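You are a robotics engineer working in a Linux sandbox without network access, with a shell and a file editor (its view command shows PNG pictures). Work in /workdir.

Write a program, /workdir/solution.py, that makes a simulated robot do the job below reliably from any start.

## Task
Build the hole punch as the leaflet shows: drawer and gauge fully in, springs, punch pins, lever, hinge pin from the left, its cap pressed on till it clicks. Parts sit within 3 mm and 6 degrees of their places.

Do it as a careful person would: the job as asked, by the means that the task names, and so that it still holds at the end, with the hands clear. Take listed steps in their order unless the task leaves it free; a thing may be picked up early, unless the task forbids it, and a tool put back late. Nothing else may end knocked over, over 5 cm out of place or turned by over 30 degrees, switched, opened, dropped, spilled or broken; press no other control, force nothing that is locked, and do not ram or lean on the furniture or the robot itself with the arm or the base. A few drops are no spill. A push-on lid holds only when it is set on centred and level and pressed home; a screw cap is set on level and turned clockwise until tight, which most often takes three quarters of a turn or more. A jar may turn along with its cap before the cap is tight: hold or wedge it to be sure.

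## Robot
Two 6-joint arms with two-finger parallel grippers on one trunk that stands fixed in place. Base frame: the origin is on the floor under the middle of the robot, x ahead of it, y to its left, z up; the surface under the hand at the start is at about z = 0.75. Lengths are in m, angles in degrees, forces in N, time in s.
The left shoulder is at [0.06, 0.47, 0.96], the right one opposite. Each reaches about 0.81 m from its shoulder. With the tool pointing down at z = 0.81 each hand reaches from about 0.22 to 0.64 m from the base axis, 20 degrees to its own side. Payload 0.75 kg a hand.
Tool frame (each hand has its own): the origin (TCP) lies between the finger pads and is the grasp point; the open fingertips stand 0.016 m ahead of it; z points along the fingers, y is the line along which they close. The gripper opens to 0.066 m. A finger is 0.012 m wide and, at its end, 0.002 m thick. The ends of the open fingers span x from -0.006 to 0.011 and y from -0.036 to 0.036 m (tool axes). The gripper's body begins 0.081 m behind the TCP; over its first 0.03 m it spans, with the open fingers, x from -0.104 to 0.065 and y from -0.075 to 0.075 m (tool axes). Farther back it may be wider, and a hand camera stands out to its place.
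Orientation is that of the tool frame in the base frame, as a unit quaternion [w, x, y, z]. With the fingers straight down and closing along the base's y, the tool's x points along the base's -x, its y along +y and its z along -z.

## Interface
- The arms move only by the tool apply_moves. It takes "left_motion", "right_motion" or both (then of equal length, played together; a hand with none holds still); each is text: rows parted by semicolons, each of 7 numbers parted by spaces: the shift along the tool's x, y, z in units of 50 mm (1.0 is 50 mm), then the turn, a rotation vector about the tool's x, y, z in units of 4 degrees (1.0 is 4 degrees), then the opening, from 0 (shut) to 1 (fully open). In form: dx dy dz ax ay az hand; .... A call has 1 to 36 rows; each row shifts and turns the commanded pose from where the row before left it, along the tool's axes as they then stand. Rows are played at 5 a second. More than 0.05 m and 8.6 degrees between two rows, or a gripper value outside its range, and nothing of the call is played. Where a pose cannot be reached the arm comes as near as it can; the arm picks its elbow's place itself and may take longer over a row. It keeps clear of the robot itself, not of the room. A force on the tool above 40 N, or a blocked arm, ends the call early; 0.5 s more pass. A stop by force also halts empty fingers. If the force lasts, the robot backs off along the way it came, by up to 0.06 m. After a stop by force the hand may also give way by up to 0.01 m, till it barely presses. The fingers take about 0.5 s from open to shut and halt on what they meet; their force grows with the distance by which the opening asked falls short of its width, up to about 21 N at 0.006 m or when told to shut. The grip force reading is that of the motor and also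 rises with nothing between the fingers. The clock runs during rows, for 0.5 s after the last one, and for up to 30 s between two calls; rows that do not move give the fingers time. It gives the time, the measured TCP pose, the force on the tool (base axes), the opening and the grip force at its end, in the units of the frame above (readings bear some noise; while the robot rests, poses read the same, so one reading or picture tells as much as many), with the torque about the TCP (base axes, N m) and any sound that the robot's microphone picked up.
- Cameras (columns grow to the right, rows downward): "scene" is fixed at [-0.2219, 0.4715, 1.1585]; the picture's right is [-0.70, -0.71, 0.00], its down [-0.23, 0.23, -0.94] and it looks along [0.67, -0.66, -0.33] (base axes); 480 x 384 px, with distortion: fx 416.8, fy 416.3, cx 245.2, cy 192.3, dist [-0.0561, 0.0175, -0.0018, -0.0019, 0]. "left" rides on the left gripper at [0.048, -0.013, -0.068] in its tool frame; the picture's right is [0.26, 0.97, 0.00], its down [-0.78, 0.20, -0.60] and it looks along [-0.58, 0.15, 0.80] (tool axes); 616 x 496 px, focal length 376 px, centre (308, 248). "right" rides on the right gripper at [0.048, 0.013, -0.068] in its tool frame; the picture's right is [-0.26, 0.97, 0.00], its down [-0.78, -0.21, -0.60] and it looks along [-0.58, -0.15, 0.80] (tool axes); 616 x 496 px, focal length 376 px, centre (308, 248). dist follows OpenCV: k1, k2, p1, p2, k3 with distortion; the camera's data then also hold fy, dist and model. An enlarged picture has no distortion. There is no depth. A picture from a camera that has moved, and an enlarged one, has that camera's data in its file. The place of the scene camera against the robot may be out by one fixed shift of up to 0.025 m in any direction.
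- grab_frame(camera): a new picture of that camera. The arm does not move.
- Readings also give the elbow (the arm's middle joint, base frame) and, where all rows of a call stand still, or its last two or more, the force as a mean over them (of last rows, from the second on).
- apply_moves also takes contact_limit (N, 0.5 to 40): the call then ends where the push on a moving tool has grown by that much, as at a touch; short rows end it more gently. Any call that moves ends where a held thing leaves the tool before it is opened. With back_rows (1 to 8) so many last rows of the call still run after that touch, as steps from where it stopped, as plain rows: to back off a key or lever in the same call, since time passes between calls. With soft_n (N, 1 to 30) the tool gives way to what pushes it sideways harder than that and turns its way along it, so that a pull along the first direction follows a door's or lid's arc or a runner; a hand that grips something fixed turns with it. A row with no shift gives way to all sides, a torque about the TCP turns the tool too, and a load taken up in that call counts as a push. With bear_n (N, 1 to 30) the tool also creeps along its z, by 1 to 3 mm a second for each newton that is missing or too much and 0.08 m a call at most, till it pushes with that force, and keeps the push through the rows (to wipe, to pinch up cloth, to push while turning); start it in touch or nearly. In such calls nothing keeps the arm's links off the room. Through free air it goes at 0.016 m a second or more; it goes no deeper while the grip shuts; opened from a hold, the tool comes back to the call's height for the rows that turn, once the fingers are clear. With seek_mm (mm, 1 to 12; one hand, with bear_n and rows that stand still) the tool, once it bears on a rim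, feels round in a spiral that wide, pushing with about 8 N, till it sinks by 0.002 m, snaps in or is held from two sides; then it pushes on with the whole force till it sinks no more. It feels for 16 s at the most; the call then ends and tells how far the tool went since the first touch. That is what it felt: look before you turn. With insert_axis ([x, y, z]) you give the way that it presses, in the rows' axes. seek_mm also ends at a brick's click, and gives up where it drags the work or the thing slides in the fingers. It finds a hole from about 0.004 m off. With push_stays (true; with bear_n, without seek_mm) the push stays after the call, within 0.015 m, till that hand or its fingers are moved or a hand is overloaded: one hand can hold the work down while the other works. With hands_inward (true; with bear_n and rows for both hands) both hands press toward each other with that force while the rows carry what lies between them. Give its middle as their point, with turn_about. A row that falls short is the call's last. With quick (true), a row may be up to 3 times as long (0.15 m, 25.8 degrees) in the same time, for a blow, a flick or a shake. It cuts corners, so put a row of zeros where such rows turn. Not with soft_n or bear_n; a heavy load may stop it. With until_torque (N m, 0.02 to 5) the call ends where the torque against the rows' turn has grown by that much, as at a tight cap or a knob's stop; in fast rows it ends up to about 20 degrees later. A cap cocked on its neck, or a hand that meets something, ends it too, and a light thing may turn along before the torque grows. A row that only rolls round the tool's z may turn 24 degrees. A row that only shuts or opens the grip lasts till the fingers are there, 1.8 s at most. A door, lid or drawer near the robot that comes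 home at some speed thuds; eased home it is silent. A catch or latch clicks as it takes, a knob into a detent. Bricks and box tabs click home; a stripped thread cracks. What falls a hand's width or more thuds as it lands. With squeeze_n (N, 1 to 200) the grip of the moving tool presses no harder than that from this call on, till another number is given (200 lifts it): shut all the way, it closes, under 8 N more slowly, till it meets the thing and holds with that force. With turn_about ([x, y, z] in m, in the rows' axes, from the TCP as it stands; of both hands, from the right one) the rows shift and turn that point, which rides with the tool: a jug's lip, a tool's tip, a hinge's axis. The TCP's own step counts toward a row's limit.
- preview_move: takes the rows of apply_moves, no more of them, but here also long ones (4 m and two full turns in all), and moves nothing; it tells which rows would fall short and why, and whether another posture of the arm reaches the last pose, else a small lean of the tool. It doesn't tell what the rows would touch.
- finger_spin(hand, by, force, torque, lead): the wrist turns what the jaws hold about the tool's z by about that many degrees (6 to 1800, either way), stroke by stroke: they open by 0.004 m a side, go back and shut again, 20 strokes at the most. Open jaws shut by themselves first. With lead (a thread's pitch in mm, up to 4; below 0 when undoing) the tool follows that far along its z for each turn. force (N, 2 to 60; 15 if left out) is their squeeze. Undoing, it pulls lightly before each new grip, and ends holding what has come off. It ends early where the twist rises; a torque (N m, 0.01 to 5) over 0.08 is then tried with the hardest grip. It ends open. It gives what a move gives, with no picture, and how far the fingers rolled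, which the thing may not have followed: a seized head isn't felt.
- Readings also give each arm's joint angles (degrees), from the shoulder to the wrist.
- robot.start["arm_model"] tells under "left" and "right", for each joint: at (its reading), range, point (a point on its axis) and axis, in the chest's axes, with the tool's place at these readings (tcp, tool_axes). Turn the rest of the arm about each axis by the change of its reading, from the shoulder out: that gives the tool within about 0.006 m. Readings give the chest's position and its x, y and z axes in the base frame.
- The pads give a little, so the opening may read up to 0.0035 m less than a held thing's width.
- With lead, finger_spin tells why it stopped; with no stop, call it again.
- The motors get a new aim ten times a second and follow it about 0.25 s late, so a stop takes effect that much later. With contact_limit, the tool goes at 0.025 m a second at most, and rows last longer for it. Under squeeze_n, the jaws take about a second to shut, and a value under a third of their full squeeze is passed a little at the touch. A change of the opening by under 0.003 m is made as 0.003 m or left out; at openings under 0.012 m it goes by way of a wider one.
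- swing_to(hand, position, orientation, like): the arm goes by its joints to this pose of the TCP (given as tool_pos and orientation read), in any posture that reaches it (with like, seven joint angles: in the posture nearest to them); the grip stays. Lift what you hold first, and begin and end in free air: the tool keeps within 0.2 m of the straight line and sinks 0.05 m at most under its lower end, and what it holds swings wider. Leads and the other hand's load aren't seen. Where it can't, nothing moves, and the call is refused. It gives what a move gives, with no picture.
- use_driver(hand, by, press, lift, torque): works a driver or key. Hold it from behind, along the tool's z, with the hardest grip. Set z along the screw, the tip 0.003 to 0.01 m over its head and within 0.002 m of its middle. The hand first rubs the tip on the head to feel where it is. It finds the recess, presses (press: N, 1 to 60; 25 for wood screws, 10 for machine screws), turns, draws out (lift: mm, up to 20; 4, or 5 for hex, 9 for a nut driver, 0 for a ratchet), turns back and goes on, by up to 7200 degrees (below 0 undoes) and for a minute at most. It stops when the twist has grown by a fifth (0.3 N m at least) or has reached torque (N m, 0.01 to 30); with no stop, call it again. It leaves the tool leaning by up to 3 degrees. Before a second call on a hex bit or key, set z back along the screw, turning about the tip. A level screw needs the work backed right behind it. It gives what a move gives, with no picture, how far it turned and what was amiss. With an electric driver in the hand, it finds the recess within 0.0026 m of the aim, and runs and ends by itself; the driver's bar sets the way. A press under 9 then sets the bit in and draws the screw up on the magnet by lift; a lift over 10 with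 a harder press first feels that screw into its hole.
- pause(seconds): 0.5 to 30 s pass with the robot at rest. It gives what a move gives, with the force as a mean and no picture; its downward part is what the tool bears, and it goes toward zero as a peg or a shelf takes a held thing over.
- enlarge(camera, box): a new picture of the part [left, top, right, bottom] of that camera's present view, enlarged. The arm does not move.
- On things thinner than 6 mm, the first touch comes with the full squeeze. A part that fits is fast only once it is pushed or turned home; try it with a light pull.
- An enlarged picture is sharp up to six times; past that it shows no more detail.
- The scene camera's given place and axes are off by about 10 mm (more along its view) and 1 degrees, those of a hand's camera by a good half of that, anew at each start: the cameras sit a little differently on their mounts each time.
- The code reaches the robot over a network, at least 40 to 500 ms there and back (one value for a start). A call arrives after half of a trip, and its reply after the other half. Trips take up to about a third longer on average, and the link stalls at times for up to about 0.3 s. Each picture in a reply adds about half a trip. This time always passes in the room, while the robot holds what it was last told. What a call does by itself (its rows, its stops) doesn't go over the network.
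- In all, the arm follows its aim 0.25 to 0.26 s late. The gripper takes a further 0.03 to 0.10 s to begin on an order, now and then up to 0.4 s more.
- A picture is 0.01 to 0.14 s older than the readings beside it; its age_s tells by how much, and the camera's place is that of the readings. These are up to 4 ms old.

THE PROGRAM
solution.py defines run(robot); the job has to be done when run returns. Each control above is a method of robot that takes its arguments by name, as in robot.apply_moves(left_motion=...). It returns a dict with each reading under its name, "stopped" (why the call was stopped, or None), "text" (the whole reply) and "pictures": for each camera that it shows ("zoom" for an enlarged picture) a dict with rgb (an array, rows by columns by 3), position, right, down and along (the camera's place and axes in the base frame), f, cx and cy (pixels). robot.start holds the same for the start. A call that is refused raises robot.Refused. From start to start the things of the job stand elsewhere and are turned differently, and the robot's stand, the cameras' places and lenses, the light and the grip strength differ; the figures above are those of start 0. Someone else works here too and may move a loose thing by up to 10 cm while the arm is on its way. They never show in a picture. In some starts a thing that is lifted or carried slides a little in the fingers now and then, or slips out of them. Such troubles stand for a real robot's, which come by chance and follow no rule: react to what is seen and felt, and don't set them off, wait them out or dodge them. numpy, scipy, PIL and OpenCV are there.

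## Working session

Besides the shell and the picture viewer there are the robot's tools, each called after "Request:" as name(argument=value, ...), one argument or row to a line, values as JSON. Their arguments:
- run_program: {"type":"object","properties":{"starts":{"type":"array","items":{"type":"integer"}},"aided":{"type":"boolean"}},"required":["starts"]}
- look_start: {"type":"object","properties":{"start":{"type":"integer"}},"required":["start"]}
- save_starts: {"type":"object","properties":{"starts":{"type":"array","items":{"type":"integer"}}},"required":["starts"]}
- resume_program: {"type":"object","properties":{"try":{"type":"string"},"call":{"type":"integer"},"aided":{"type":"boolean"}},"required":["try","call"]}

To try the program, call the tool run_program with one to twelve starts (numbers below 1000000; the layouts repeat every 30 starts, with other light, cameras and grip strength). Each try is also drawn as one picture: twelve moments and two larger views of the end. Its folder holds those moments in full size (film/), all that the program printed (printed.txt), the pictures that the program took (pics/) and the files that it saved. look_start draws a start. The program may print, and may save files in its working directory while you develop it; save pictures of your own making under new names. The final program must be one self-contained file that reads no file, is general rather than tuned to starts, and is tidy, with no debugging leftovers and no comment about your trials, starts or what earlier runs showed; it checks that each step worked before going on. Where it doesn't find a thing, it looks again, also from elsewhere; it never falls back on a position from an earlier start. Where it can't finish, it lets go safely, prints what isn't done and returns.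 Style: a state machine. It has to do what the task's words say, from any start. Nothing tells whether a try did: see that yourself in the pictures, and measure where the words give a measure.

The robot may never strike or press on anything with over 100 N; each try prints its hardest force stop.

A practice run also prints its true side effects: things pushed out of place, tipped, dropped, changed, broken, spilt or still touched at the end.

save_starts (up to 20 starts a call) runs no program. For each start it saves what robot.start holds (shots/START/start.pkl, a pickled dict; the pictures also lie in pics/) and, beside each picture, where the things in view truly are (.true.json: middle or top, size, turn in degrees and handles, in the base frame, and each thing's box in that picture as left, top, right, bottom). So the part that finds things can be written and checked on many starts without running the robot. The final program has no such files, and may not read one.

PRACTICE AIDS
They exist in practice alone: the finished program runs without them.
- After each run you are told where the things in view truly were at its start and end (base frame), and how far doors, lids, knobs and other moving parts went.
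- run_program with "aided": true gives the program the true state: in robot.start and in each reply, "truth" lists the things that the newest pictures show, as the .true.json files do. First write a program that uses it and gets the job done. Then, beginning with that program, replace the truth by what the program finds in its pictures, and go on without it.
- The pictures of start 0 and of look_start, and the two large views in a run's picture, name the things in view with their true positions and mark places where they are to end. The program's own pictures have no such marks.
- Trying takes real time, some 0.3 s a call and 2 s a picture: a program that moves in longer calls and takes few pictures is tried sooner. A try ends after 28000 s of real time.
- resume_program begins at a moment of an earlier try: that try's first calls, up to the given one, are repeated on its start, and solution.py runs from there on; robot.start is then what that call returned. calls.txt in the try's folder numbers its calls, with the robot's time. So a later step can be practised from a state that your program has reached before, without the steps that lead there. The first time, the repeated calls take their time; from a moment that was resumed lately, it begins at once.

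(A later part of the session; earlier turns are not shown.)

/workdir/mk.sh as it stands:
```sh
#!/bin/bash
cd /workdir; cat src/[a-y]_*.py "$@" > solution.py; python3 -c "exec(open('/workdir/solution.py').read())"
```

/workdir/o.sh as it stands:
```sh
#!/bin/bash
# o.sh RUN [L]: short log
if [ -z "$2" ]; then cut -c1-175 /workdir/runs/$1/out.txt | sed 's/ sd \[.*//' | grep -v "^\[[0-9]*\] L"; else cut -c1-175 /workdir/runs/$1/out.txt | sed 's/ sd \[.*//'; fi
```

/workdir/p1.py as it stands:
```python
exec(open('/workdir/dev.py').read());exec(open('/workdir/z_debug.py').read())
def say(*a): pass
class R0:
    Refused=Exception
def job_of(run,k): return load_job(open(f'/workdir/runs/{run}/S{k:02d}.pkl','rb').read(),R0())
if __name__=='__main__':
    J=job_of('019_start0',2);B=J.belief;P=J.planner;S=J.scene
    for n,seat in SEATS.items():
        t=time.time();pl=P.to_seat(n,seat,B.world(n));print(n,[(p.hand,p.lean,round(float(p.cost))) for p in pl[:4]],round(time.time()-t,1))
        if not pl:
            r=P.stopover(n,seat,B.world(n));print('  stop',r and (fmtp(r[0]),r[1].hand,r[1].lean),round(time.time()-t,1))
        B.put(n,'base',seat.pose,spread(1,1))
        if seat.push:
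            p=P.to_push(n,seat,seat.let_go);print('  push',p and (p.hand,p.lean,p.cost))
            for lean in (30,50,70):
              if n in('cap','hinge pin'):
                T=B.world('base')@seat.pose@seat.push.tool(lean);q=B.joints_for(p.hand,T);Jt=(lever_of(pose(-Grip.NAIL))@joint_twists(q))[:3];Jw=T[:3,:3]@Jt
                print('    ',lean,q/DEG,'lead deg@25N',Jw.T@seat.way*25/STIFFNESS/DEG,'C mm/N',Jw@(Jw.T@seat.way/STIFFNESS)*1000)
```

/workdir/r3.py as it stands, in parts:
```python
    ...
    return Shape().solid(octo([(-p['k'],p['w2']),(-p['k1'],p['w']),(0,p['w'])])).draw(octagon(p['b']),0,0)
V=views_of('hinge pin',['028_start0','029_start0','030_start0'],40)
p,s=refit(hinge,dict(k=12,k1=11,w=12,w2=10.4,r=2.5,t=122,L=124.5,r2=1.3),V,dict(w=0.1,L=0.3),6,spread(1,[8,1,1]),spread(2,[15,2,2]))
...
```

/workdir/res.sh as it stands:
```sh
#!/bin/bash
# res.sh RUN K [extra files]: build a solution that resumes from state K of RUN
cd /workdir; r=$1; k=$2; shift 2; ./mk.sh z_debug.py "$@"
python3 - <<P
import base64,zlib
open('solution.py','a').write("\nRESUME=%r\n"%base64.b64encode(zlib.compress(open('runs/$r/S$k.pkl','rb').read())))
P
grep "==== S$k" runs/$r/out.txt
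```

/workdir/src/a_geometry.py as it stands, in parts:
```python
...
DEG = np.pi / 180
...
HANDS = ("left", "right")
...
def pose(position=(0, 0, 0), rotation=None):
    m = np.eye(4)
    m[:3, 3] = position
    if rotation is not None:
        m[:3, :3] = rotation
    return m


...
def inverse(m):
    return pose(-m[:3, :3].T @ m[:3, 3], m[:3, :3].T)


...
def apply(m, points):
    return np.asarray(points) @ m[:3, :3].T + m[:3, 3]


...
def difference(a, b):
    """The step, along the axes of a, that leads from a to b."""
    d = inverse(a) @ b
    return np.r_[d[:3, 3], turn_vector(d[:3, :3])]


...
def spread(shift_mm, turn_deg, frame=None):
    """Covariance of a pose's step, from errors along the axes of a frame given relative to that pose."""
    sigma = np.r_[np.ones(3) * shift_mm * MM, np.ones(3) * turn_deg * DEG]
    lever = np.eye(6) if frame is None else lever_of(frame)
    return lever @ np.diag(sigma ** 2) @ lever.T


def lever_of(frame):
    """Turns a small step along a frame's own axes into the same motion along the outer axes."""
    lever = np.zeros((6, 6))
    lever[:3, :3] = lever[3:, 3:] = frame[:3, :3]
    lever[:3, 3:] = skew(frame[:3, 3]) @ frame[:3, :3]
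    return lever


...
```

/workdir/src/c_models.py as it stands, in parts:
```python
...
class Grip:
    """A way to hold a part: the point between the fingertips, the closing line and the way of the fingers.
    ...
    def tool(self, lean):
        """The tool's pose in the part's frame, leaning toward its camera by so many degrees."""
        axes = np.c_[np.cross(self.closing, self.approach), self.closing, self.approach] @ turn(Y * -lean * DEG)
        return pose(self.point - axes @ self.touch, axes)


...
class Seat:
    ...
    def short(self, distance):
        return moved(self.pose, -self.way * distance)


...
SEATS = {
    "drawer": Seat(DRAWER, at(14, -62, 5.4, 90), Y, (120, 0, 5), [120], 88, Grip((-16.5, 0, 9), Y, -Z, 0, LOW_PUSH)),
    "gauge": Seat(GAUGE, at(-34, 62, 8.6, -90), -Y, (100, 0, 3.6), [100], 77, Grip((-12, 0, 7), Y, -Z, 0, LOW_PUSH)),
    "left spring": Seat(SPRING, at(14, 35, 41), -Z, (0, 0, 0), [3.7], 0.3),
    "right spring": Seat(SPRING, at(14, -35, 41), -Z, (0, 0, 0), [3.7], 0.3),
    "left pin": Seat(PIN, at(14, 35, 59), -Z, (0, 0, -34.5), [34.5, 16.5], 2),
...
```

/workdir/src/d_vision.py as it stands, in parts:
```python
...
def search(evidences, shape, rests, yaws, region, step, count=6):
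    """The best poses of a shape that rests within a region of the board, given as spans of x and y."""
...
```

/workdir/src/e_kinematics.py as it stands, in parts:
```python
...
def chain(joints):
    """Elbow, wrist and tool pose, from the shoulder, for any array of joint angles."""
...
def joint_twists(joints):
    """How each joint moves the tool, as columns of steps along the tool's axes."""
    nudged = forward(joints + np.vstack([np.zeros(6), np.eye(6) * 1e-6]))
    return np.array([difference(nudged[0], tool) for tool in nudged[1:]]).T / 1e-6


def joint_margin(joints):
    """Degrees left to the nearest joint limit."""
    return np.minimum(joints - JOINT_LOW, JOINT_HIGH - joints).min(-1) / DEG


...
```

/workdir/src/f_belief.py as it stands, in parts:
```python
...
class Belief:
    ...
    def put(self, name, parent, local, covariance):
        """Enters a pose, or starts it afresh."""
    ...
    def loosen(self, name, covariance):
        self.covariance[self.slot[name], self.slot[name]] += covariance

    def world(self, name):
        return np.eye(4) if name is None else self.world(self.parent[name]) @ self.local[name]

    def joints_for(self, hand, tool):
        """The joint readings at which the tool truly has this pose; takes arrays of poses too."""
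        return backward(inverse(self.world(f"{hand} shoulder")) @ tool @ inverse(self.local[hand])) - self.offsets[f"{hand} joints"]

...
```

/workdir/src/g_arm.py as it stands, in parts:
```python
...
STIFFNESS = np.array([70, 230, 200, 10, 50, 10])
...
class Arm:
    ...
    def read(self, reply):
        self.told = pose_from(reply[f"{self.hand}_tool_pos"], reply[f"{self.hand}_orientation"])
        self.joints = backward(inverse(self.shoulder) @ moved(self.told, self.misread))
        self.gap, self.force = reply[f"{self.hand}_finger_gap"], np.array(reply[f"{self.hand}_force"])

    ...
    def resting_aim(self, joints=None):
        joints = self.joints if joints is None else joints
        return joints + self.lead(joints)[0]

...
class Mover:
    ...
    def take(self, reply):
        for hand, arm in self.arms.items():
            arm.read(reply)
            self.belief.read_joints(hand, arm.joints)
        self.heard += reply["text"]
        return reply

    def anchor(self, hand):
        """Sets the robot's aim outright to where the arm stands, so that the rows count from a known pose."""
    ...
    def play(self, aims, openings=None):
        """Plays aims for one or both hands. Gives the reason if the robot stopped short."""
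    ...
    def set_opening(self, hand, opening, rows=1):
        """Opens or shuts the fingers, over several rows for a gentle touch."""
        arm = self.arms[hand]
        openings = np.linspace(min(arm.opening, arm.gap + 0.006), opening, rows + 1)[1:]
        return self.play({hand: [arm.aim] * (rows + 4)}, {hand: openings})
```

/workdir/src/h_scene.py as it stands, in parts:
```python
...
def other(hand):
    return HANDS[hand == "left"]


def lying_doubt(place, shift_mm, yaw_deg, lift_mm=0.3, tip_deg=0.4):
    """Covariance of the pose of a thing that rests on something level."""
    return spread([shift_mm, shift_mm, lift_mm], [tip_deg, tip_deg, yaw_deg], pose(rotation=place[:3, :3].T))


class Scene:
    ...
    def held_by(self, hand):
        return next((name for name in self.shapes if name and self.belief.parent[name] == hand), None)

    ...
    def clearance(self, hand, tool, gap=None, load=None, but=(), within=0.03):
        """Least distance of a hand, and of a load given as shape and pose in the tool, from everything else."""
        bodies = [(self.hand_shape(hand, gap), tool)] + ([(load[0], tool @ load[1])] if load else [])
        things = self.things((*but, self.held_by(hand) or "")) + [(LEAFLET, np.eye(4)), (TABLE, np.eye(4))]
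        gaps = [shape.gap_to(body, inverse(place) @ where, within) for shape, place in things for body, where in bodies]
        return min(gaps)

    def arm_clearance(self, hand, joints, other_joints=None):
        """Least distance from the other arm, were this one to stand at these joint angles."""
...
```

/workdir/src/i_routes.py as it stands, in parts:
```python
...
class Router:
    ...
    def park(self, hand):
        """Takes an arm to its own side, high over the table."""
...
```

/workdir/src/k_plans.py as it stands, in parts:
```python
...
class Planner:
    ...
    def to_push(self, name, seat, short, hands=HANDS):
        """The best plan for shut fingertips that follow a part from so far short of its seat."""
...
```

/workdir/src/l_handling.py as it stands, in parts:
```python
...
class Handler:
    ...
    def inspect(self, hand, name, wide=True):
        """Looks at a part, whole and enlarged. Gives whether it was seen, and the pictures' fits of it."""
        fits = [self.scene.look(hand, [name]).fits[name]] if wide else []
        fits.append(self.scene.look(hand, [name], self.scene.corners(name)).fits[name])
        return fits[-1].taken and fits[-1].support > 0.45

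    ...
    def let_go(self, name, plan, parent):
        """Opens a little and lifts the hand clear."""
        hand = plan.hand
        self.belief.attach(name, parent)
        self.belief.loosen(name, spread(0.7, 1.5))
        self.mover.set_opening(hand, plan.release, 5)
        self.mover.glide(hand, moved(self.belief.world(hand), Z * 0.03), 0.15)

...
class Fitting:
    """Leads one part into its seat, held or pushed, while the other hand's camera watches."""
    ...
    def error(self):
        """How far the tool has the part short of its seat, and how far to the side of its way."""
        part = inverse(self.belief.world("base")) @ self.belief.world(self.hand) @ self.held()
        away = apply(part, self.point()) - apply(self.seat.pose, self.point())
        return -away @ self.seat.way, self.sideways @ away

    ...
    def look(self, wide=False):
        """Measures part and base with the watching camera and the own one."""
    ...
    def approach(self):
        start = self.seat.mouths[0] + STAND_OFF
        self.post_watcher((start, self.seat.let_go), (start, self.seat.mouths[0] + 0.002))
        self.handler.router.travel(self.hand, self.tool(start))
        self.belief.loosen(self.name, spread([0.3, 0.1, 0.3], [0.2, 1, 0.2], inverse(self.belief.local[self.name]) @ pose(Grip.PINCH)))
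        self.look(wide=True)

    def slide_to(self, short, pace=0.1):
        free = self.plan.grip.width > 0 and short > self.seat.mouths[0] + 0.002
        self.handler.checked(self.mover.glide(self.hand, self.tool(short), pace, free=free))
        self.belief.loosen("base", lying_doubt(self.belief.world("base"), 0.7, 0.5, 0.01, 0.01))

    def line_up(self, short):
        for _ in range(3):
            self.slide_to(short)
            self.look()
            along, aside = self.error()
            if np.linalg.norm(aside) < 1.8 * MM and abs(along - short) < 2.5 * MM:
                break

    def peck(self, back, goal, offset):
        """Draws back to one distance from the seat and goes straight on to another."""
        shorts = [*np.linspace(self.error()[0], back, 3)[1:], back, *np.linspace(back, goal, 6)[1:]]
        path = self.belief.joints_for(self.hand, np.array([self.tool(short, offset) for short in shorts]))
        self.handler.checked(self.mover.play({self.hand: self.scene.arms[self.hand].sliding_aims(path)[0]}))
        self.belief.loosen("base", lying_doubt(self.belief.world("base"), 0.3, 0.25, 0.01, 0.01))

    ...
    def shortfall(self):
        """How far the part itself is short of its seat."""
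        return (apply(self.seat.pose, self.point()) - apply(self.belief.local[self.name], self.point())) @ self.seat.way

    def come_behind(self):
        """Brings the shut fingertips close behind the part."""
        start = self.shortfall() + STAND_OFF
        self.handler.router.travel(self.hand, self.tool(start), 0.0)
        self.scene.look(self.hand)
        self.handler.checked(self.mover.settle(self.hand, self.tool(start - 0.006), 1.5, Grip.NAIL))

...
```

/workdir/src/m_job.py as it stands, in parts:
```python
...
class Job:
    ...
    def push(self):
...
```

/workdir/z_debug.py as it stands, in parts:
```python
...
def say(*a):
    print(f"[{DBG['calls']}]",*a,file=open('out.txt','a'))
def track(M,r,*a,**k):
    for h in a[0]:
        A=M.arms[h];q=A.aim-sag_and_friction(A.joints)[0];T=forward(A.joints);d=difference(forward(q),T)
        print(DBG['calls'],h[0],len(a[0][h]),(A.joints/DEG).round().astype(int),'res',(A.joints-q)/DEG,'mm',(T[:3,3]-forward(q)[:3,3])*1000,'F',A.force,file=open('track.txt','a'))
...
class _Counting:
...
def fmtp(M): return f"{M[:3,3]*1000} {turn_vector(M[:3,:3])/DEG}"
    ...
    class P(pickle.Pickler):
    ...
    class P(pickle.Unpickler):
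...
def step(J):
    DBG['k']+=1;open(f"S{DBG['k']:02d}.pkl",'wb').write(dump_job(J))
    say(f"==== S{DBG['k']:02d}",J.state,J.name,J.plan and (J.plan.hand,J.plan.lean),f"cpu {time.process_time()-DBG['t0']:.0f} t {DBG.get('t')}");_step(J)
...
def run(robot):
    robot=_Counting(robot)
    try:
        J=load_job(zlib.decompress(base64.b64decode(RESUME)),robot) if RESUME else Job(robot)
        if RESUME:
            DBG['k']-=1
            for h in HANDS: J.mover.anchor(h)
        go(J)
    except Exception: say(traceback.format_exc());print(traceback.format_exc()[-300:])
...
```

```bash
cd /workdir; ./o.sh 031_start0 L | cut -c1-150 | head -30
```

```text
[439] spin [0. 0. 0.] [0. 0. 0.] [0. 0. 0.] [0. 0. 0.]
[440] L215 right z2.8 board:0.85/112(0.1,0.0d) cap:0.79/219(4.9,2.4d)
[441] watch left True [ 13.01 137.96 232.14]
[442] L216 left z1.0 board:0.88/414(0.2,0.1d) base:0.30/47!(0.0,0.0d)
[444] L217 left z1.0 board:0.89/353(0.1,0.0d) base:0.24/45!(0.0,0.0d) cap:0.67/23(0.6,0.1d)
[445] L218 left z5.0 board:0.76/367(0.3,0.0d) base:0.25/168!(0.0,0.0d) cap:0.67/122(0.4,1.1d)
[446] L219 right z1.0 board:0.76/461(0.7,0.1d) base:0.19/273!(0.0,0.0d) cap:0.78/86(0.1,0.2d)
[447] L220 right z1.9 board:0.73/177(0.1,0.0d) base:0.17/271!(0.0,0.0d) cap:0.79/154(0.2,0.5d)
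[447]    look short 30.1 aside [10.04 -1.22] rot [ 1.27 -0.55  0.37] F [ 5.9 -0.3 -0.6]
[448]    slide_to 17.0 short 28.1 aside [10.53 -1.54] rot [0.72 0.18 1.16] F [-1.2 -7.7 -1.6]
[449] L221 left z5.0 board:0.77/369(0.1,0.0d) base:0.24/178!(0.0,0.0d) cap:0.69/123(0.2,0.2d)
[450] L222 right z1.9 board:0.74/163(0.1,0.0d) base:0.17/280!(0.0,0.0d) cap:0.80/153(0.1,0.2d)
[450]    look short 28.2 aside [10.4  -1.32] rot [0.66 0.24 1.07] F [-1.2 -7.7 -1.6]
[451]    slide_to 17.0 short 26.7 aside [ 9.86 -1.13] rot [0.62 0.37 1.14] F [ 2.4 -5.9  0.2]
[452] L223 left z5.0 board:0.79/344(0.1,0.0d) base:0.23/178!(0.0,0.0d) cap:0.66/125(0.2,0.2d)
[453] L224 right z1.9 board:0.77/153(0.1,0.1d) base:0.16/301!(0.0,0.0d) cap:0.81/152(0.1,0.1d)
[453]    look short 26.4 aside [10.18 -1.1 ] rot [0.83 0.28 1.05] F [ 2.4 -5.9  0.2]
[454]    slide_to 17.0 short 25.4 aside [ 9.2  -1.29] rot [0.58 0.31 0.96] F [ 0.3 -7.3 -1.1]
[455] L225 left z5.0 board:0.83/344(0.1,0.0d) base:0.21/185!(0.0,0.0d) cap:0.65/125(0.4,0.1d)
[456] L226 right z1.9 board:0.78/145(0.2,0.0d) base:0.17/282!(0.0,0.0d) cap:0.81/152(0.1,0.1d)
[456]    look short 25.9 aside [ 8.35 -1.24] rot [0.54 0.31 0.88] F [ 0.3 -7.3 -1.1]
[457]    peck 7.5 short 5.4 aside [-2.86  0.56] rot [-0.43  0.11 -0.31] F [ -6.  -11.5   1.8]
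[458] L227 left z4.9 board:0.92/244(0.1,0.0d) base:0.19/244!(0.0,0.0d) cap:0.92/62(0.4,0.1d)
[459] L228 right z1.9 board:0.89/69(0.1,0.1d) base:0.17/421!(0.0,0.0d) cap:0.80/152(0.1,0.1d)
[459]    look short 5.7 aside [-2.31  0.6 ] rot [-0.47  0.05 -0.35] F [ -6.  -11.5   1.8]
[460] L229 left z1.0 board:0.90/368(0.1,0.0d) base:0.26/46!(0.0,0.0d)
[461] L230 right z1.0 board:0.84/316(0.4,0.1d) base:0.23/367!(0.0,0.0d)
[461] pin [0. 0. 0.] [0. 0. 0.]
[462]    slide_to 4.0 short 2.7 aside [-0.46  0.53] rot [ 0.05  0.28 -0.25] F [ 2.5 -4.1 -1.1]
[463] L231 left z4.9 board:0.93/262(0.1,0.0d) base:0.19/239!(0.0,0.0d) cap:0.93/45(0.3,0.0d)
```

View /workdir/runs/031_start0/film.png

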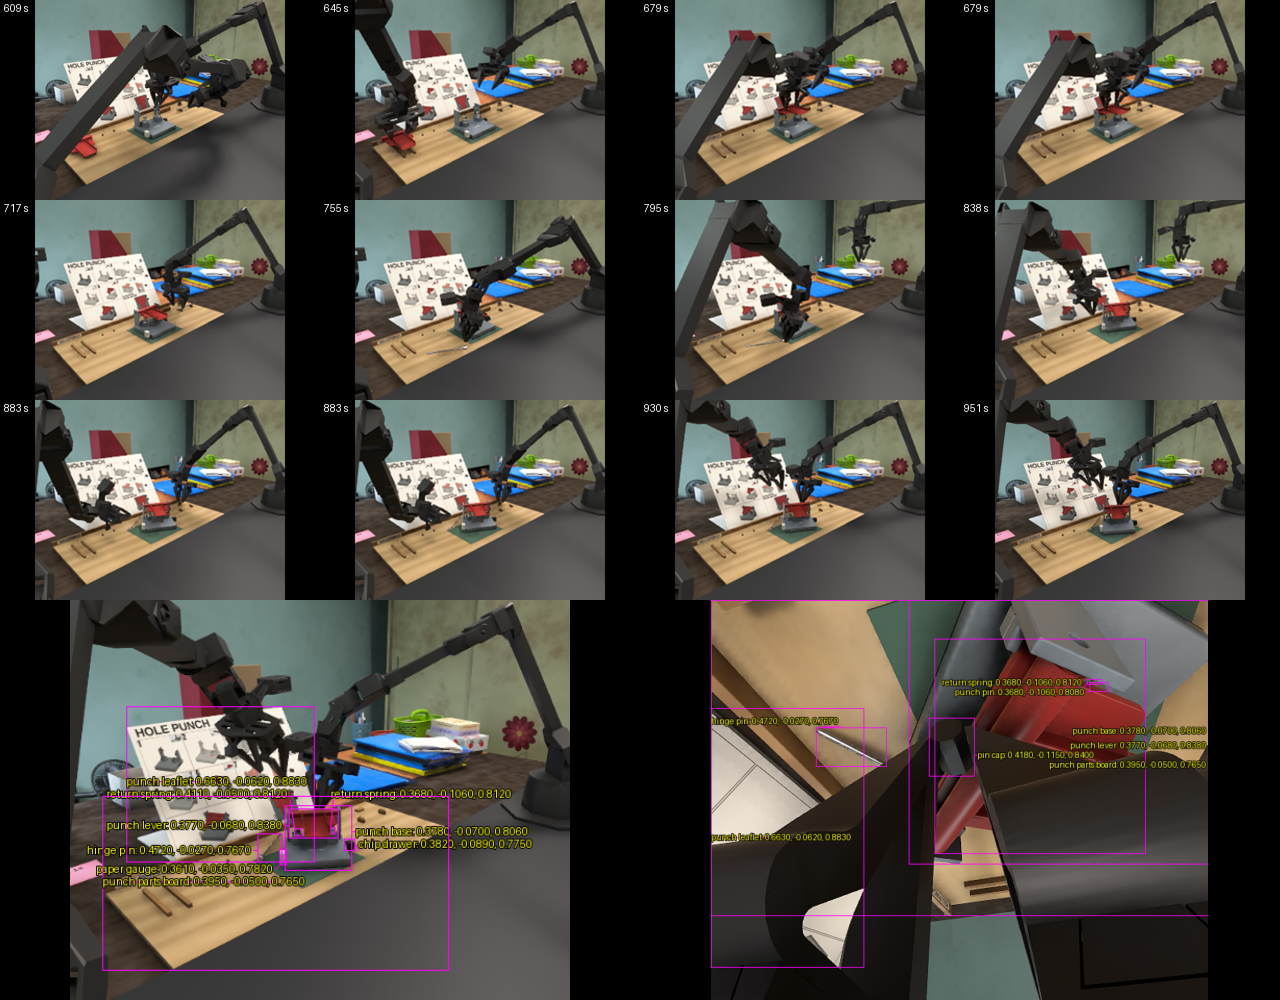

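```bash
cd /workdir; cat > p2.py <<'E'
src=open('/workdir/p1.py').read().split("if __name__")[0];exec(src)
J=job_of('030_start0',41);B=J.belief
st=inverse(B.world('stand'))
for bx,by in((0.375,-0.05),(0.325,-0.15),(0.325,0.05),(0.425,0.05),(0.425,0),(0.375,-0.1)):
  base=pose([bx-0.375,by+0.05,0])
  for n,h in(('cap','right'),('hinge pin','left')):
    seat=SEATS[n];out=[]
    for lean in (30,50,70,85):
        T=base@seat.pose@seat.push.tool(lean);q=B.joints_for(h,T);Jt=(lever_of(pose(-Grip.NAIL))@joint_twists(q))[:3];Jw=T[:3,:3]@Jt
        out.append(f"{lean}: m{joint_margin(q):.0f} lead {np.round(Jw.T@seat.way*25/STIFFNESS/DEG).astype(int)} C {np.round(Jw@(Jw.T@seat.way/STIFFNESS)*1000,1)}")
    print(bx,by,h[0],' | '.join(out))
for n,h in(('cap','right'),('hinge pin','left')):
  seat=SEATS[n];print([(l,round(J.scene.clearance(h,seat.pose@seat.push.tool(l),0.0,but=(n,'cap'))*1000)) for l in (50,60,70,80,90)], B.joints_for(h,seat.pose@seat.push.tool(70))/DEG)
J=job_of('030_start0',38)
print(open('/workdir/runs/030_start0/track.txt').read().split('\n414')[1][:200])
E
python3 p2.py; grep -n "^41[345]" runs/030_start0/track.txt
```

```text
0.375 -0.05 r 30: m35 lead [ 7  0 -1 19 -1  0] C [-1.6  3.7  1.4] | 50: m37 lead [ 7  0 -1 13  2  0] C [-1.1  2.9  1.3] | 70: m27 lead [ 7  0 -1  5  2  0] C [-1.2  2.2  0.8] | 85: m17 lead [ 7  0 -1  1  0  0] C [-1.5  1.9  0.3]
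0.375 -0.05 l 30: m30 lead [ -7  -1  -2 -17  -2   0] C [-2.5 -3.7  1.4] | 50: m30 lead [ -7  -1  -2 -12   1   0] C [-1.8 -2.8  1.4] | 70: m25 lead [-7 -1 -1 -5  2  0] C [-1.7 -2.1  1. ] | 85: m18 lead [-7 -1 -1 -1  0  0] C [-2.  -1.9  0.5]
0.325 -0.15 r 30: m33 lead [ 6  0 -1 18  1  0] C [-0.6  3.1  1.2] | 50: m37 lead [ 6  0 -1 11  3  0] C [-0.3  2.2  1.1] | 70: m16 lead [6 0 0 4 2 0] C [-0.6  1.6  0.5] | 85: m6 lead [6 0 0 1 0 0] C [-1.   1.4  0.1]
0.325 -0.15 l 30: m22 lead [ -6  -1  -2 -15  -4   0] C [-2.9 -3.   1.4] | 50: m22 lead [ -6  -1  -2 -10   0   0] C [-2.1 -2.1  1.3] | 70: m22 lead [-6 -1 -2 -5  2  0] C [-1.9 -1.7  1.1] | 85: m15 lead [-6 -1 -1 -1  0  0] C [-2.1 -1.5  0.7]
0.325 0.05 r 30: m31 lead [ 6 -1 -2 16 -2  0] C [-2.   3.   1.4] | 50: m27 lead [ 6 -1 -2 11  1  0] C [-1.5  2.3  1.3] | 70: m25 lead [ 6 -1 -1  5  2  0] C [-1.4  1.8  0.9] | 85: m14 lead [ 6 -1 -1  1  0  0] C [-1.7  1.6  0.5]
0.325 0.05 l 30: m28 lead [ -6  -1  -2 -16  -1   0] C [-1.2 -2.9  1.2] | 50: m32 lead [ -6   0  -1 -11   2   0] C [-0.9 -2.2  1.2] | 70: m17 lead [-6  0 -1 -4  2  0] C [-1.  -1.6  0.7] | 85: m7 lead [-6  0 -1 -1  0  0] C [-1.3 -1.4  0.3]
0.425 0.05 r 30: m23 lead [ 8  0 -1 20 -2  0] C [-3.1  4.5  1.6] | 50: m24 lead [ 8  0 -1 14  1  0] C [-2.3  3.5  1.5] | 70: m20 lead [ 8  0 -1  7  1  0] C [-2.1  2.8  1. ] | 85: m13 lead [ 8  0 -1  1  0  0] C [-2.4  2.5  0.4]
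0.425 0.05 l 30: m34 lead [ -8  -1  -1 -20  -1   0] C [-2.  -4.5  1.5] | 50: m32 lead [ -8   0  -1 -14   2   0] C [-1.4 -3.4  1.4] | 70: m26 lead [-8  0 -1 -6  2  0] C [-1.5 -2.7  0.9] | 85: m18 lead [-8  0 -1 -1  0  0] C [-1.9 -2.4  0.3]
0.425 0 r 30: m29 lead [ 8  0 -1 20 -2  0] C [-2.6  4.6  1.6] | 50: m29 lead [ 8  0 -1 14  1  0] C [-1.8  3.5  1.5] | 70: m23 lead [ 8  0 -1  7  1  0] C [-1.7  2.8  1. ] | 85: m15 lead [ 8  0 -1  1  0  0] C [-2.1  2.5  0.4]
0.425 0 l 30: m29 lead [ -8  -1  -1 -20  -1   0] C [-2.5 -4.5  1.5] | 50: m29 lead [ -8  -1  -1 -14   1   0] C [-1.8 -3.4  1.5] | 70: m23 lead [-8  0 -1 -6  1  0] C [-1.8 -2.7  1. ] | 85: m16 lead [-8  0 -1 -1  0  0] C [-2.1 -2.4  0.4]
0.375 -0.1 r 30: m36 lead [ 7  0 -1 19  0  0] C [-1.2  3.8  1.3] | 50: m41 lead [ 7  0 -1 13  2  0] C [-0.8  2.8  1.3] | 70: m25 lead [ 7  0 -1  5  2  0] C [-0.9  2.1  0.7] | 85: m15 lead [ 7  0 -1  1  0  0] C [-1.3  1.9  0.2]
0.375 -0.1 l 30: m23 lead [ -7  -1  -2 -17  -3   0] C [-3.  -3.7  1.5] | 50: m26 lead [ -7  -1  -2 -12   1   0] C [-2.2 -2.7  1.4] | 70: m22 lead [-7 -1 -1 -6  1  0] C [-2.  -2.2  1.1] | 85: m15 lead [-7 -1 -1 -1  0  0] C [-2.3 -1.9  0.6]
[(50, 5), (60, 5), (70, 5), (80, 6), (90, -1)] [  21.39   36.62  110.24   98.     62.94 -144.17]
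[(50, 9), (60, 9), (70, 9), (80, 10), (90, 10)] [ -33.03   41.53   98.63 -107.35   53.    139.63]
52:415 r 23 [ 45  42  47  14  76 134] res [0. 0. 0. 0. 0. 0.] mm [0. 0. 0.] F [ -8.  -19.1   6.8]Traceback (most recent call last):
  File "/workdir/p2.py", line 15, in <module>
    print(open('/workdir/runs/030_start0/track.txt').read().split('\n414')[1][:200])
          ~~~~~~~~~~~~~~~~~~~~~~~~~~~~~~~~~~~~~~~~~~~~~~~~~~~~~~~~~~~~~~~~^^^
IndexError: list index out of range
```

```bash
cd /workdir; cat > x3.py <<'E'
def go(J):
    B=J.belief;S=J.scene;M=J.mover
    B.loosen('cap',spread(1,[5,2,2]))
    while J.state!='finished' and not (J.state=='insert' and J.name=='cap'): J.step()
    F=Fitting(J.handler,'cap',J.seat,J.plan)
    def pin():
        B.loosen('hinge pin',spread([3,0.1,0.1],[3,.1,.1]))
        for h in HANDS: S.look(h,['hinge pin'])
        say('pin',fmtp(inverse(SEATS['hinge pin'].pose)@B.local['hinge pin']))
    F.approach()
    F.line_up(0.017)
    F.peck(0.0155,0.0075,np.zeros(2));F.look();pin()
    F.slide_to(0.003);F.look();pin()
    J.handler.let_go('cap',J.plan,'base')
    for h in HANDS: J.handler.inspect(h,'cap')
    pin();say('cap',fmtp(inverse(J.seat.pose)@B.local['cap']))
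    J.router.park('left')
    Fs=[]
    for n,h in(('cap','right'),('hinge pin','left')):
        G=Fitting(J.handler,n,SEATS[n],J.planner.to_push(n,SEATS[n],0.012,[h]));Fs.append(G);say(n,G.plan.lean,G.shortfall())
        G.come_behind()
    Fs[1].slide_to(-0.0005);Fs[0].slide_to(Fs[0].shortfall())
    last=0
    for force in range(3,31,3):
        aims={}
        for G in Fs:
            A=S.arms[G.hand];T=G.tool(G.error()[0]);q=B.joints_for(G.hand,T)
            way=T[:3,:3].T@B.world('base')[:3,:3]@G.seat.way
            lead=(lever_of(pose(-Grip.NAIL))@joint_twists(q))[:3].T@way/STIFFNESS
            aims[G.hand]=[A.resting_aim(q)+lead*f for f in (*np.linspace(last,force,4)[1:],force,force,force)]
        M.heard='';r=M.play(aims);last=force
        say('force',force,r,*[f"| {G.error()[0]*1000:.1f} {G.error()[1]*1000} F {S.arms[G.hand].force}" for G in Fs])
        if r or 'click' in M.heard: break
    for h in HANDS: S.look(h)
    M.play({h:np.linspace(S.arms[h].aim,S.arms[h].resting_aim(),10) for h in HANDS})
    for G in Fs: G.slide_to(G.error()[0]+0.02,0.3)
    B.loosen('cap',spread([3,0.1,0.1],[3,.1,.1]));M.set_opening('right',0.066);J.handler.inspect('right','cap');say('cap',fmtp(inverse(J.seat.pose)@B.local['cap']))
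E
./res.sh 030_start0 36 x3.py
```

```text
[380] ==== S36 insert hinge pin ('left', 20) cpu 14 t 783.5
```

Request:
resume_program(
  try="030_start0",
  call=380,
)

```text
start 0: the program ran to its end; ended at 1001 s after 118 calls; force stops 1, the hardest at 40 N; side effects: none; picture: runs/032_start0/film.png
truly, at the start (base frame, m): chip drawer middle [0.339, -0.333, 0.771], turned 48.0 degrees; paper gauge middle [0.293, 0.213, 0.773], turned -90.0 degrees; return spring middle [0.492, 0.041, 0.771], turned 38.0 degrees; punch pin middle [0.492, -0.103, 0.783], turned -168.0 degrees; return spring middle [0.48, 0.125, 0.771], turned -90.0 degrees; punch pin middle [0.508, -0.177, 0.783], turned -115.0 degrees; punch lever middle [0.429, 0.225, 0.779], turned -90.0 degrees; hinge pin middle [0.434, -0.316, 0.774], turned 0.0 degrees; pin cap middle [0.49, -0.328, 0.774], turned -157.0 degrees; punch base middle [0.375, -0.05, 0.806], turned -90.0 degrees; punch parts board middle [0.395, -0.05, 0.765], turned -90.0 degrees; punch leaflet middle [0.663, -0.062, 0.883], turned -88.0 degrees; index card middle [0.66, 0.32, 0.751], turned -87.0 degrees
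truly, at the end (base frame, m): chip drawer middle [0.382, -0.062, 0.775], turned -91.0 degrees; paper gauge middle [0.334, -0.031, 0.782], turned -91.0 degrees; return spring middle [0.381, -0.084, 0.812], turned 25.0 degrees; punch pin middle [0.382, -0.014, 0.808], turned 163.0 degrees; return spring middle [0.382, -0.014, 0.812], turned -91.0 degrees; punch pin middle [0.381, -0.084, 0.808], turned -148.0 degrees; punch lever middle [0.366, -0.05, 0.838], turned -91.0 degrees; hinge pin middle [0.411, -0.049, 0.84], turned 180.0 degrees; pin cap middle [0.411, -0.114, 0.84], turned 179.0 degrees; punch base middle [0.367, -0.049, 0.806], turned -91.0 degrees; punch parts board middle [0.395, -0.05, 0.765], turned -90.0 degrees; punch leaflet middle [0.663, -0.062, 0.883], turned -88.0 degrees; index card middle [0.66, 0.32, 0.751], turned -87.0 degrees
truly, parts that move: white-clipped folder cover turns from 0 (shut) to 182 (open) degrees: -0 at the start, -0 to -0 on the way, -0 at the end; manila folder cover turns from 0 (shut) to 182 (open) degrees: -0 at the start, -0 to -0 on the way, -0 at the end; navy folder cover turns from 0 (shut) to 182 (open) degrees: -0 at the start, -0 to -0 on the way, -0 at the end
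```

```bash
cd /workdir; ./o.sh 032_start0 | cut -c1-190 | grep -v "^.*slide_to\|   look" | head -60; ./o.sh 032_start0 L | grep " L2" | tail -22 | cut -c1-150
```

```text
[382] ==== S36 insert hinge pin ('left', 20) cpu 0 t 785.7
[383] watch right True [  10.07 -105.85  339.83]
[395]    peck 120.0 short 122.0 aside [ 0.14 -1.8 ] rot [ 0.03  0.55 -0.05] F [-7.7  7.2  0.2]
[398]    peck 115.5 short 115.1 aside [ 0.42 -1.27] rot [ 0.26  0.15 -0.02] F [-7.6  7.   0. ]
[404]    peck 12.0 short 13.4 aside [ 0.54 -0.76] rot [-0.06  0.24  0.16] F [-9.1  9.5  0.2]
[411] ==== S37 check hinge pin ('left', 20) cpu 4 t 847.1
[415] check hinge pin push [-2.37  0.38 -0.64] [-8.02 -0.14  0.36] base [-0.19  1.1   0.21] [ 0.02 -0.02  0.2 ]
[415] ==== S38 push hinge pin ('left', 20) cpu 5 t 847.1
[416] TEXT right hand out of reach, approached as far as the arm can: row 19 (row 19: the arm would meet the other arm; short by 0.005 m and 1.0 degrees)
[416] REFUSED swing_to it found no way there; nothing moved
[416] watch right False [ 89.73  53.35 281.92]
[424] pushed hinge pin left 70 [0. 0. 0.] [0. 0. 0.] base [-0.13  1.11  0.22] [ 0.01 -0.01  0.03]
[424] ==== S39 choose hinge pin ('left', 70) cpu 6 t 873.8
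[424] ==== S40 pick cap ('right', 20) cpu 6 t 873.8
[438] picked cap right 20 gap 11.4 slip [-2.69 -0.12  0.52 -0.47  0.07 -0.15]
[439] watch left True [ 11.44 137.95 232.67]
[452]    peck 7.5 short 8.3 aside [-0.64  0.17] rot [ 0.07 -0.06  0.23] F [-7.1 -7.3  0.3]
[456] pin [0. 0. 0.] [0. 0. 0.]
[461] pin [0. 0. 0.] [0. 0. 0.]
[469] pin [0. 0. 0.] [0. 0. 0.]
[469] cap [-2.42  0.09 -0.06] [ -0.22 -12.15  -0.16]
[470] cap 70 0.0020608762769346867
[473] hinge pin 70 0.0
[481] force 3 None | 0.1 [-0.6  -0.85] F [ 1.  -2.3 -0.2] | -0.3 [1.52 2.16] F [-0.3  3.  -0.7]
[482] force 6 None | -0.2 [ 1.78 -2.13] F [ 0.4 -6.6  0.5] | -0.7 [3.  2.3] F [-0.6  7.1 -2.4]
[483] force 9 None | -0.6 [ 3.35 -3.3 ] F [ -2.6 -10.5  -1.1] | -0.9 [4.08 2.98] F [-2.9 13.9 -0.4]
[484] TEXT heard: snap
[484] force 12 None | -8.8 [-0.57 -7.67] F [  0.3 -11.2   1.1] | -6.1 [3.19 7.24] F [ 0.2 11.2 -1.1]
[485] force 15 None | -17.3 [  3.06 -11.82] F [  0.1 -14.2   0.9] | -15.7 [ 2.07 14.42] F [-3.  14.7  3.1]
[486] force 18 None | -17.5 [  7.2  -13.38] F [ -6.4 -27.4   4.8] | -16.5 [ 7.98 17.61] F [-11.2  30.5   9.2]
[487] STOPPED stopped in row 4 (left hand): the force on the tool passed its limit at 40 N (the readings are from after the stop); the commanded pose is now the measured one
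[487] TEXT stops so far: 1, the hardest at 40 N
[487] TEXT stopped in row 4 (left hand): the force on the tool passed its limit at 40 N (the readings are from after the stop); the commanded pose is now the measured one
[488] TEXT stops so far: 1, the hardest at 40 N
[489] TEXT stops so far: 1, the hardest at 40 N
[489] force 21 stopped in row 4 (left hand): the force on the tool passed its limit at 40 N (the readings are from after the stop); the commanded pose is now the measured one 
[492] TEXT stops so far: 1, the hardest at 40 N
[493] TEXT stops so far: 1, the hardest at 40 N
[494] TEXT stops so far: 1, the hardest at 40 N
[495] TEXT stops so far: 1, the hardest at 40 N
[497] cap [0.53 0.09 0.77] [  0.12 -12.14  -0.11]
[450] L222 left z5.0 board:0.95/241(0.2,0.0d) base:0.70/230(0.3,0.0d) cap:0.79/78(0.3,0.2d)
[451] L223 right z1.8 board:0.98/100(0.2,0.0d) base:0.78/371(0.2,0.0d) cap:0.78/163(0.1,0.1d)
[453] L224 left z5.0 board:0.94/245(0.1,0.0d) base:0.71/228(0.1,0.1d) cap:0.72/66(0.2,0.1d)
[454] L225 right z1.8 board:0.98/89(0.1,0.0d) base:0.77/411(0.2,0.1d) cap:0.78/163(0.0,0.1d)
[455] L226 left z1.0 board:0.95/355(0.1,0.0d) base:0.84/43(0.0,0.0d)
[456] L227 right z1.0 board:0.92/280(0.3,0.0d) base:0.81/358(0.2,0.1d)
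[458] L228 left z4.9 board:0.95/246(0.1,0.0d) base:0.70/225(0.1,0.0d) cap:0.86/46(0.3,0.0d)
[459] L229 right z1.8 board:0.98/99(0.0,0.0d) base:0.77/398(0.1,0.1d) cap:0.77/162(0.0,0.1d)
[460] L230 left z1.0 board:0.96/342(0.1,0.0d) base:0.83/44(0.0,0.0d)
[461] L231 right z1.0 board:0.94/256(0.0,0.0d) base:0.82/341(0.1,0.0d)
[464] L232 left z1.0 board:0.95/370(0.1,0.0d) base:0.84/45(0.1,0.0d) cap:0.40/15!(0.0,0.0d)
[465] L233 left z5.0 board:0.94/281(0.1,0.0d) base:0.70/230(0.1,0.0d) cap:0.92/52(2.4,3.9d)
[466] L234 right z1.0 board:0.90/371(0.1,0.0d) base:0.82/301(0.1,0.0d) cap:0.85/78(1.6,8.0d)
[467] L235 right z3.2 board:1.00/62(0.0,0.0d) base:0.70/490(0.1,0.1d) cap:0.80/241(0.2,2.1d)
[468] L236 left z1.0 board:0.96/364(0.1,0.0d) base:0.85/44(0.0,0.0d)
[469] L237 right z1.0 board:0.90/372(0.0,0.0d) base:0.82/304(0.0,0.0d)
[472] L238 right z1.0 board:0.90/199(0.4,0.0d) base:0.84/180(0.5,0.2d)
[475] L239 left z1.0 board:0.89/215(0.2,0.1d) base:0.82/188(0.6,0.1d)
[490] L240 left z1.0 board:0.91/171(0.3,0.1d) base:0.79/86(4.9,2.4d)
[491] L241 right z1.0 board:0.90/159(0.2,0.1d) base:0.85/81(3.8,3.2d)
[496] L242 right z1.0 board:0.89/198(0.1,0.0d) base:0.79/207(0.6,0.4d) cap:0.45/57(2.7,0.4d)
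[497] L243 right z3.7 base:0.91/176(0.1,0.1d) cap:0.24/171!(0.0,0.0d)
```

```bash
cd /workdir; cat > x4.py <<'E'
LEAN=80
def go(J):
    B=J.belief;S=J.scene;M=J.mover
    B.put('cap','base',SEATS['cap'].short(0.002),spread(1,[5,8,3]))
    J.handler.inspect('right','cap');say('cap',fmtp(inverse(SEATS['cap'].pose)@B.local['cap']))
    if not S.look('right').fits['base'].taken: return
    Fs=[]
    for n,h in(('cap','right'),('hinge pin','left')):
        SEATS[n].push.leans=(LEAN,)
        G=Fitting(J.handler,n,SEATS[n],J.planner.to_push(n,SEATS[n],0.004,[h]));Fs.append(G);say(n,G.plan.lean,G.shortfall())
        G.come_behind()
    Fs[1].slide_to(-0.0005);Fs[0].slide_to(Fs[0].shortfall())
    last=0
    for force in range(0,25,2):
        aims={}
        for G in Fs:
            A=S.arms[G.hand];T=G.tool(G.error()[0]);q=B.joints_for(G.hand,T)
            way=T[:3,:3].T@B.world('base')[:3,:3]@G.seat.way
            lead=(lever_of(pose(-Grip.NAIL))@joint_twists(q))[:3].T@way/STIFFNESS
            aims[G.hand]=[A.resting_aim(q)+lead*f for f in (*np.linspace(last,force,4)[1:],force,force,force)]
        M.heard='';r=M.play(aims);last=force
        say('force',force,r,*[f"| {G.error()[0]*1000:.1f} {G.error()[1]*1000} F {S.arms[G.hand].force}" for G in Fs])
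        for h in HANDS: B.loosen(h,spread(1.5,0.5));B.loosen('base',lying_doubt(np.eye(4),0.5,0.3,0.01,0.01));S.look(h)
        say('   seen',*[f"| {G.error()[0]*1000:.1f} {G.error()[1]*1000} play {difference(np.eye(4),B.local[G.hand])*U}" for G in Fs],B.world('base')[:2,3]*1000)
        if r or 'snap' in M.heard: break
    M.play({h:np.linspace(S.arms[h].aim,S.arms[h].resting_aim(),10) for h in HANDS})
    for G in Fs: G.slide_to(G.error()[0]+0.02,0.3)
    B.loosen('cap',spread([3,0.1,0.1],[3,8,.1]));M.set_opening('right',0.066);J.handler.inspect('right','cap');say('cap',fmtp(inverse(SEATS['cap'].pose)@B.local['cap']))
E
python3 - <<'E'
s=open('/workdir/z_debug.py').read()
s=s.replace("            for h in HANDS: J.mover.anchor(h)","""            if 'left_tool_pos' in robot.start:
                J.mover.take(robot.start)
                for A in J.mover.arms.values():
                    if A.gap>A.opening+0.004 and not J.scene.held_by(A.hand) or A.gap<A.opening-0.004: A.opening=A.gap
            for h in HANDS: J.mover.anchor(h)""")
open('/workdir/z_debug.py','w').write(s)
E
./res.sh 032_start0 40 x4.py; sed -n 468,472p runs/032_start0/calls.txt
```

```text
[424] ==== S40 pick cap ('right', 20) cpu 6 t 873.8
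468 942.0 s grab_frame
469 942.5 s grab_frame
470 947.4 s apply_moves
471 952.0 s apply_moves
472 952.4 s grab_frame
```

Request:
resume_program(
  try="032_start0",
  call=470,
)

```text
start 0: the program ran to its end; ended at 952 s after 5 calls; force stops 0; side effects: none; picture: runs/033_start0/film.png
truly, at the start (base frame, m): chip drawer middle [0.339, -0.333, 0.771], turned 48.0 degrees; paper gauge middle [0.293, 0.213, 0.773], turned -90.0 degrees; return spring middle [0.492, 0.041, 0.771], turned 38.0 degrees; punch pin middle [0.492, -0.103, 0.783], turned -168.0 degrees; return spring middle [0.48, 0.125, 0.771], turned -90.0 degrees; punch pin middle [0.508, -0.177, 0.783], turned -115.0 degrees; punch lever middle [0.429, 0.225, 0.779], turned -90.0 degrees; hinge pin middle [0.434, -0.316, 0.774], turned 0.0 degrees; pin cap middle [0.49, -0.328, 0.774], turned -157.0 degrees; punch base middle [0.375, -0.05, 0.806], turned -90.0 degrees; punch parts board middle [0.395, -0.05, 0.765], turned -90.0 degrees; punch leaflet middle [0.663, -0.062, 0.883], turned -88.0 degrees; index card middle [0.66, 0.32, 0.751], turned -87.0 degrees
truly, at the end (base frame, m): chip drawer middle [0.389, -0.061, 0.775], turned -90.0 degrees; paper gauge middle [0.341, -0.031, 0.782], turned -90.0 degrees; return spring middle [0.389, -0.084, 0.812], turned 26.0 degrees; return spring middle [0.389, -0.013, 0.812], turned -90.0 degrees; punch pin middle [0.389, -0.084, 0.808], turned -147.0 degrees; punch lever middle [0.374, -0.049, 0.838], turned -90.0 degrees; hinge pin middle [0.418, -0.043, 0.84], turned 180.0 degrees; pin cap middle [0.415, -0.122, 0.77], turned -154.0 degrees; punch base middle [0.375, -0.049, 0.806], turned -90.0 degrees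; punch parts board middle [0.395, -0.05, 0.765], turned -90.0 degrees; punch leaflet middle [0.663, -0.062, 0.883], turned -88.0 degrees; index card middle [0.66, 0.32, 0.751], turned -87.0 degrees
truly, parts that move: white-clipped folder cover turns from 0 (shut) to 182 (open) degrees: -0 at the start, -0 to -0 on the way, -0 at the end; manila folder cover turns from 0 (shut) to 182 (open) degrees: -0 at the start, -0 to -0 on the way, -0 at the end; navy folder cover turns from 0 (shut) to 182 (open) degrees: -0 at the start, -0 to -0 on the way, -0 at the end
DBG['F']=F
                    ~~~~~^^^^^^
  File "solution.py", line 1699, in __init__
    self.name, self.seat, self.plan, self.hand = name, seat, plan, plan.hand
                                                                   ^^^^^^^^^
AttributeError: 'NoneType' object has no attribute 'hand'
```

```bash
cd /workdir; grep -h "^41[5] r\|^416 r" runs/030_start0/track.txt runs/032_start0/track.txt; grep -h "^37[23] l" runs/029_start0/track.txt; cat > p3.py <<'E'
src=open('/workdir/p1.py').read().split("if __name__")[0];exec(src)
def rep(J,h,q):
    S=J.scene;o=other(h);P={}
    for n,a in((h,q),(o,S.arms[o].joints)):
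        e,w,t=chain(a);sh=S.arms[n].shoulder;T=sh@t
        P[n]=dict(upper=apply(sh,np.linspace(0*e,e,20)),fore=apply(sh,np.linspace(e,w,20)),wrist=apply(T,np.linspace([0,0,-.2],[0,0,-.14],5)),body=apply(T,np.linspace([0,-.06,-.1],[0,.06,-.1],7)),cam=apply(T,[[.05,0,-.08],[.08,0,-.1]]),back=apply(T,[[-.09,0,-.1]]),fing=apply(T,np.linspace([0,0,-.06],[0,0,.01],5)))
    d=sorted((round(np.linalg.norm(a[:,None]-b,axis=2).min()*1000),k,l) for k,a in P[h].items() for l,b in P[o].items())
    print(h,'mine',round(S.arm_clearance(h,q)*1000),d[:5],S.arms[o].joints/DEG)
rep(job_of('030_start0',38),'right',np.array([45,42,47,14,76,134])*DEG)
import re
l=[x for x in open('/workdir/runs/029_start0/track.txt') if x.startswith(('372 l','373 l'))][0]
rep(job_of('029_start0',35),'left',np.array(re.search(r'\[(.*?)\]',l)[1].split(),float)*DEG)
E
python3 p3.py
```

```text
415 r 23 [ 45  42  47  14  76 134] res [0. 0. 0. 0. 0. 0.] mm [0. 0. 0.] F [ -8.  -19.1   6.8]
416 r 23 [ 18 -16 116   1  83   3] res [ 4.17  0.89  0.8  -0.26  0.17  2.68] mm [-8.39 16.42 -8.08] F [-2.  -1.7 -1.6]
416 r 23 [ 44  43  46  15  77 135] res [0. 0. 0. 0. 0. 0.] mm [0. 0. 0.] F [ -7.9 -20.    6.9]
373 l 23 [ -56   29   85   10   74 -113] res [ 0.07  0.11 -0.29  0.    0.29 -0.05] mm [ 0.7  -0.    0.51] F [-3.2  4.1  0.7]
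right mine -29 [(20, 'fing', 'back'), (46, 'body', 'back'), (55, 'cam', 'back'), (57, 'fing', 'fing'), (69, 'cam', 'wrist')] [-45.78  39.81  65.65 -18.6   60.52  48.97]
left mine -34 [(11, 'fing', 'back'), (19, 'cam', 'wrist'), (42, 'body', 'back'), (50, 'cam', 'body'), (52, 'cam', 'back')] [67.27 44.49 70.94 -2.58 47.98 10.51]
```

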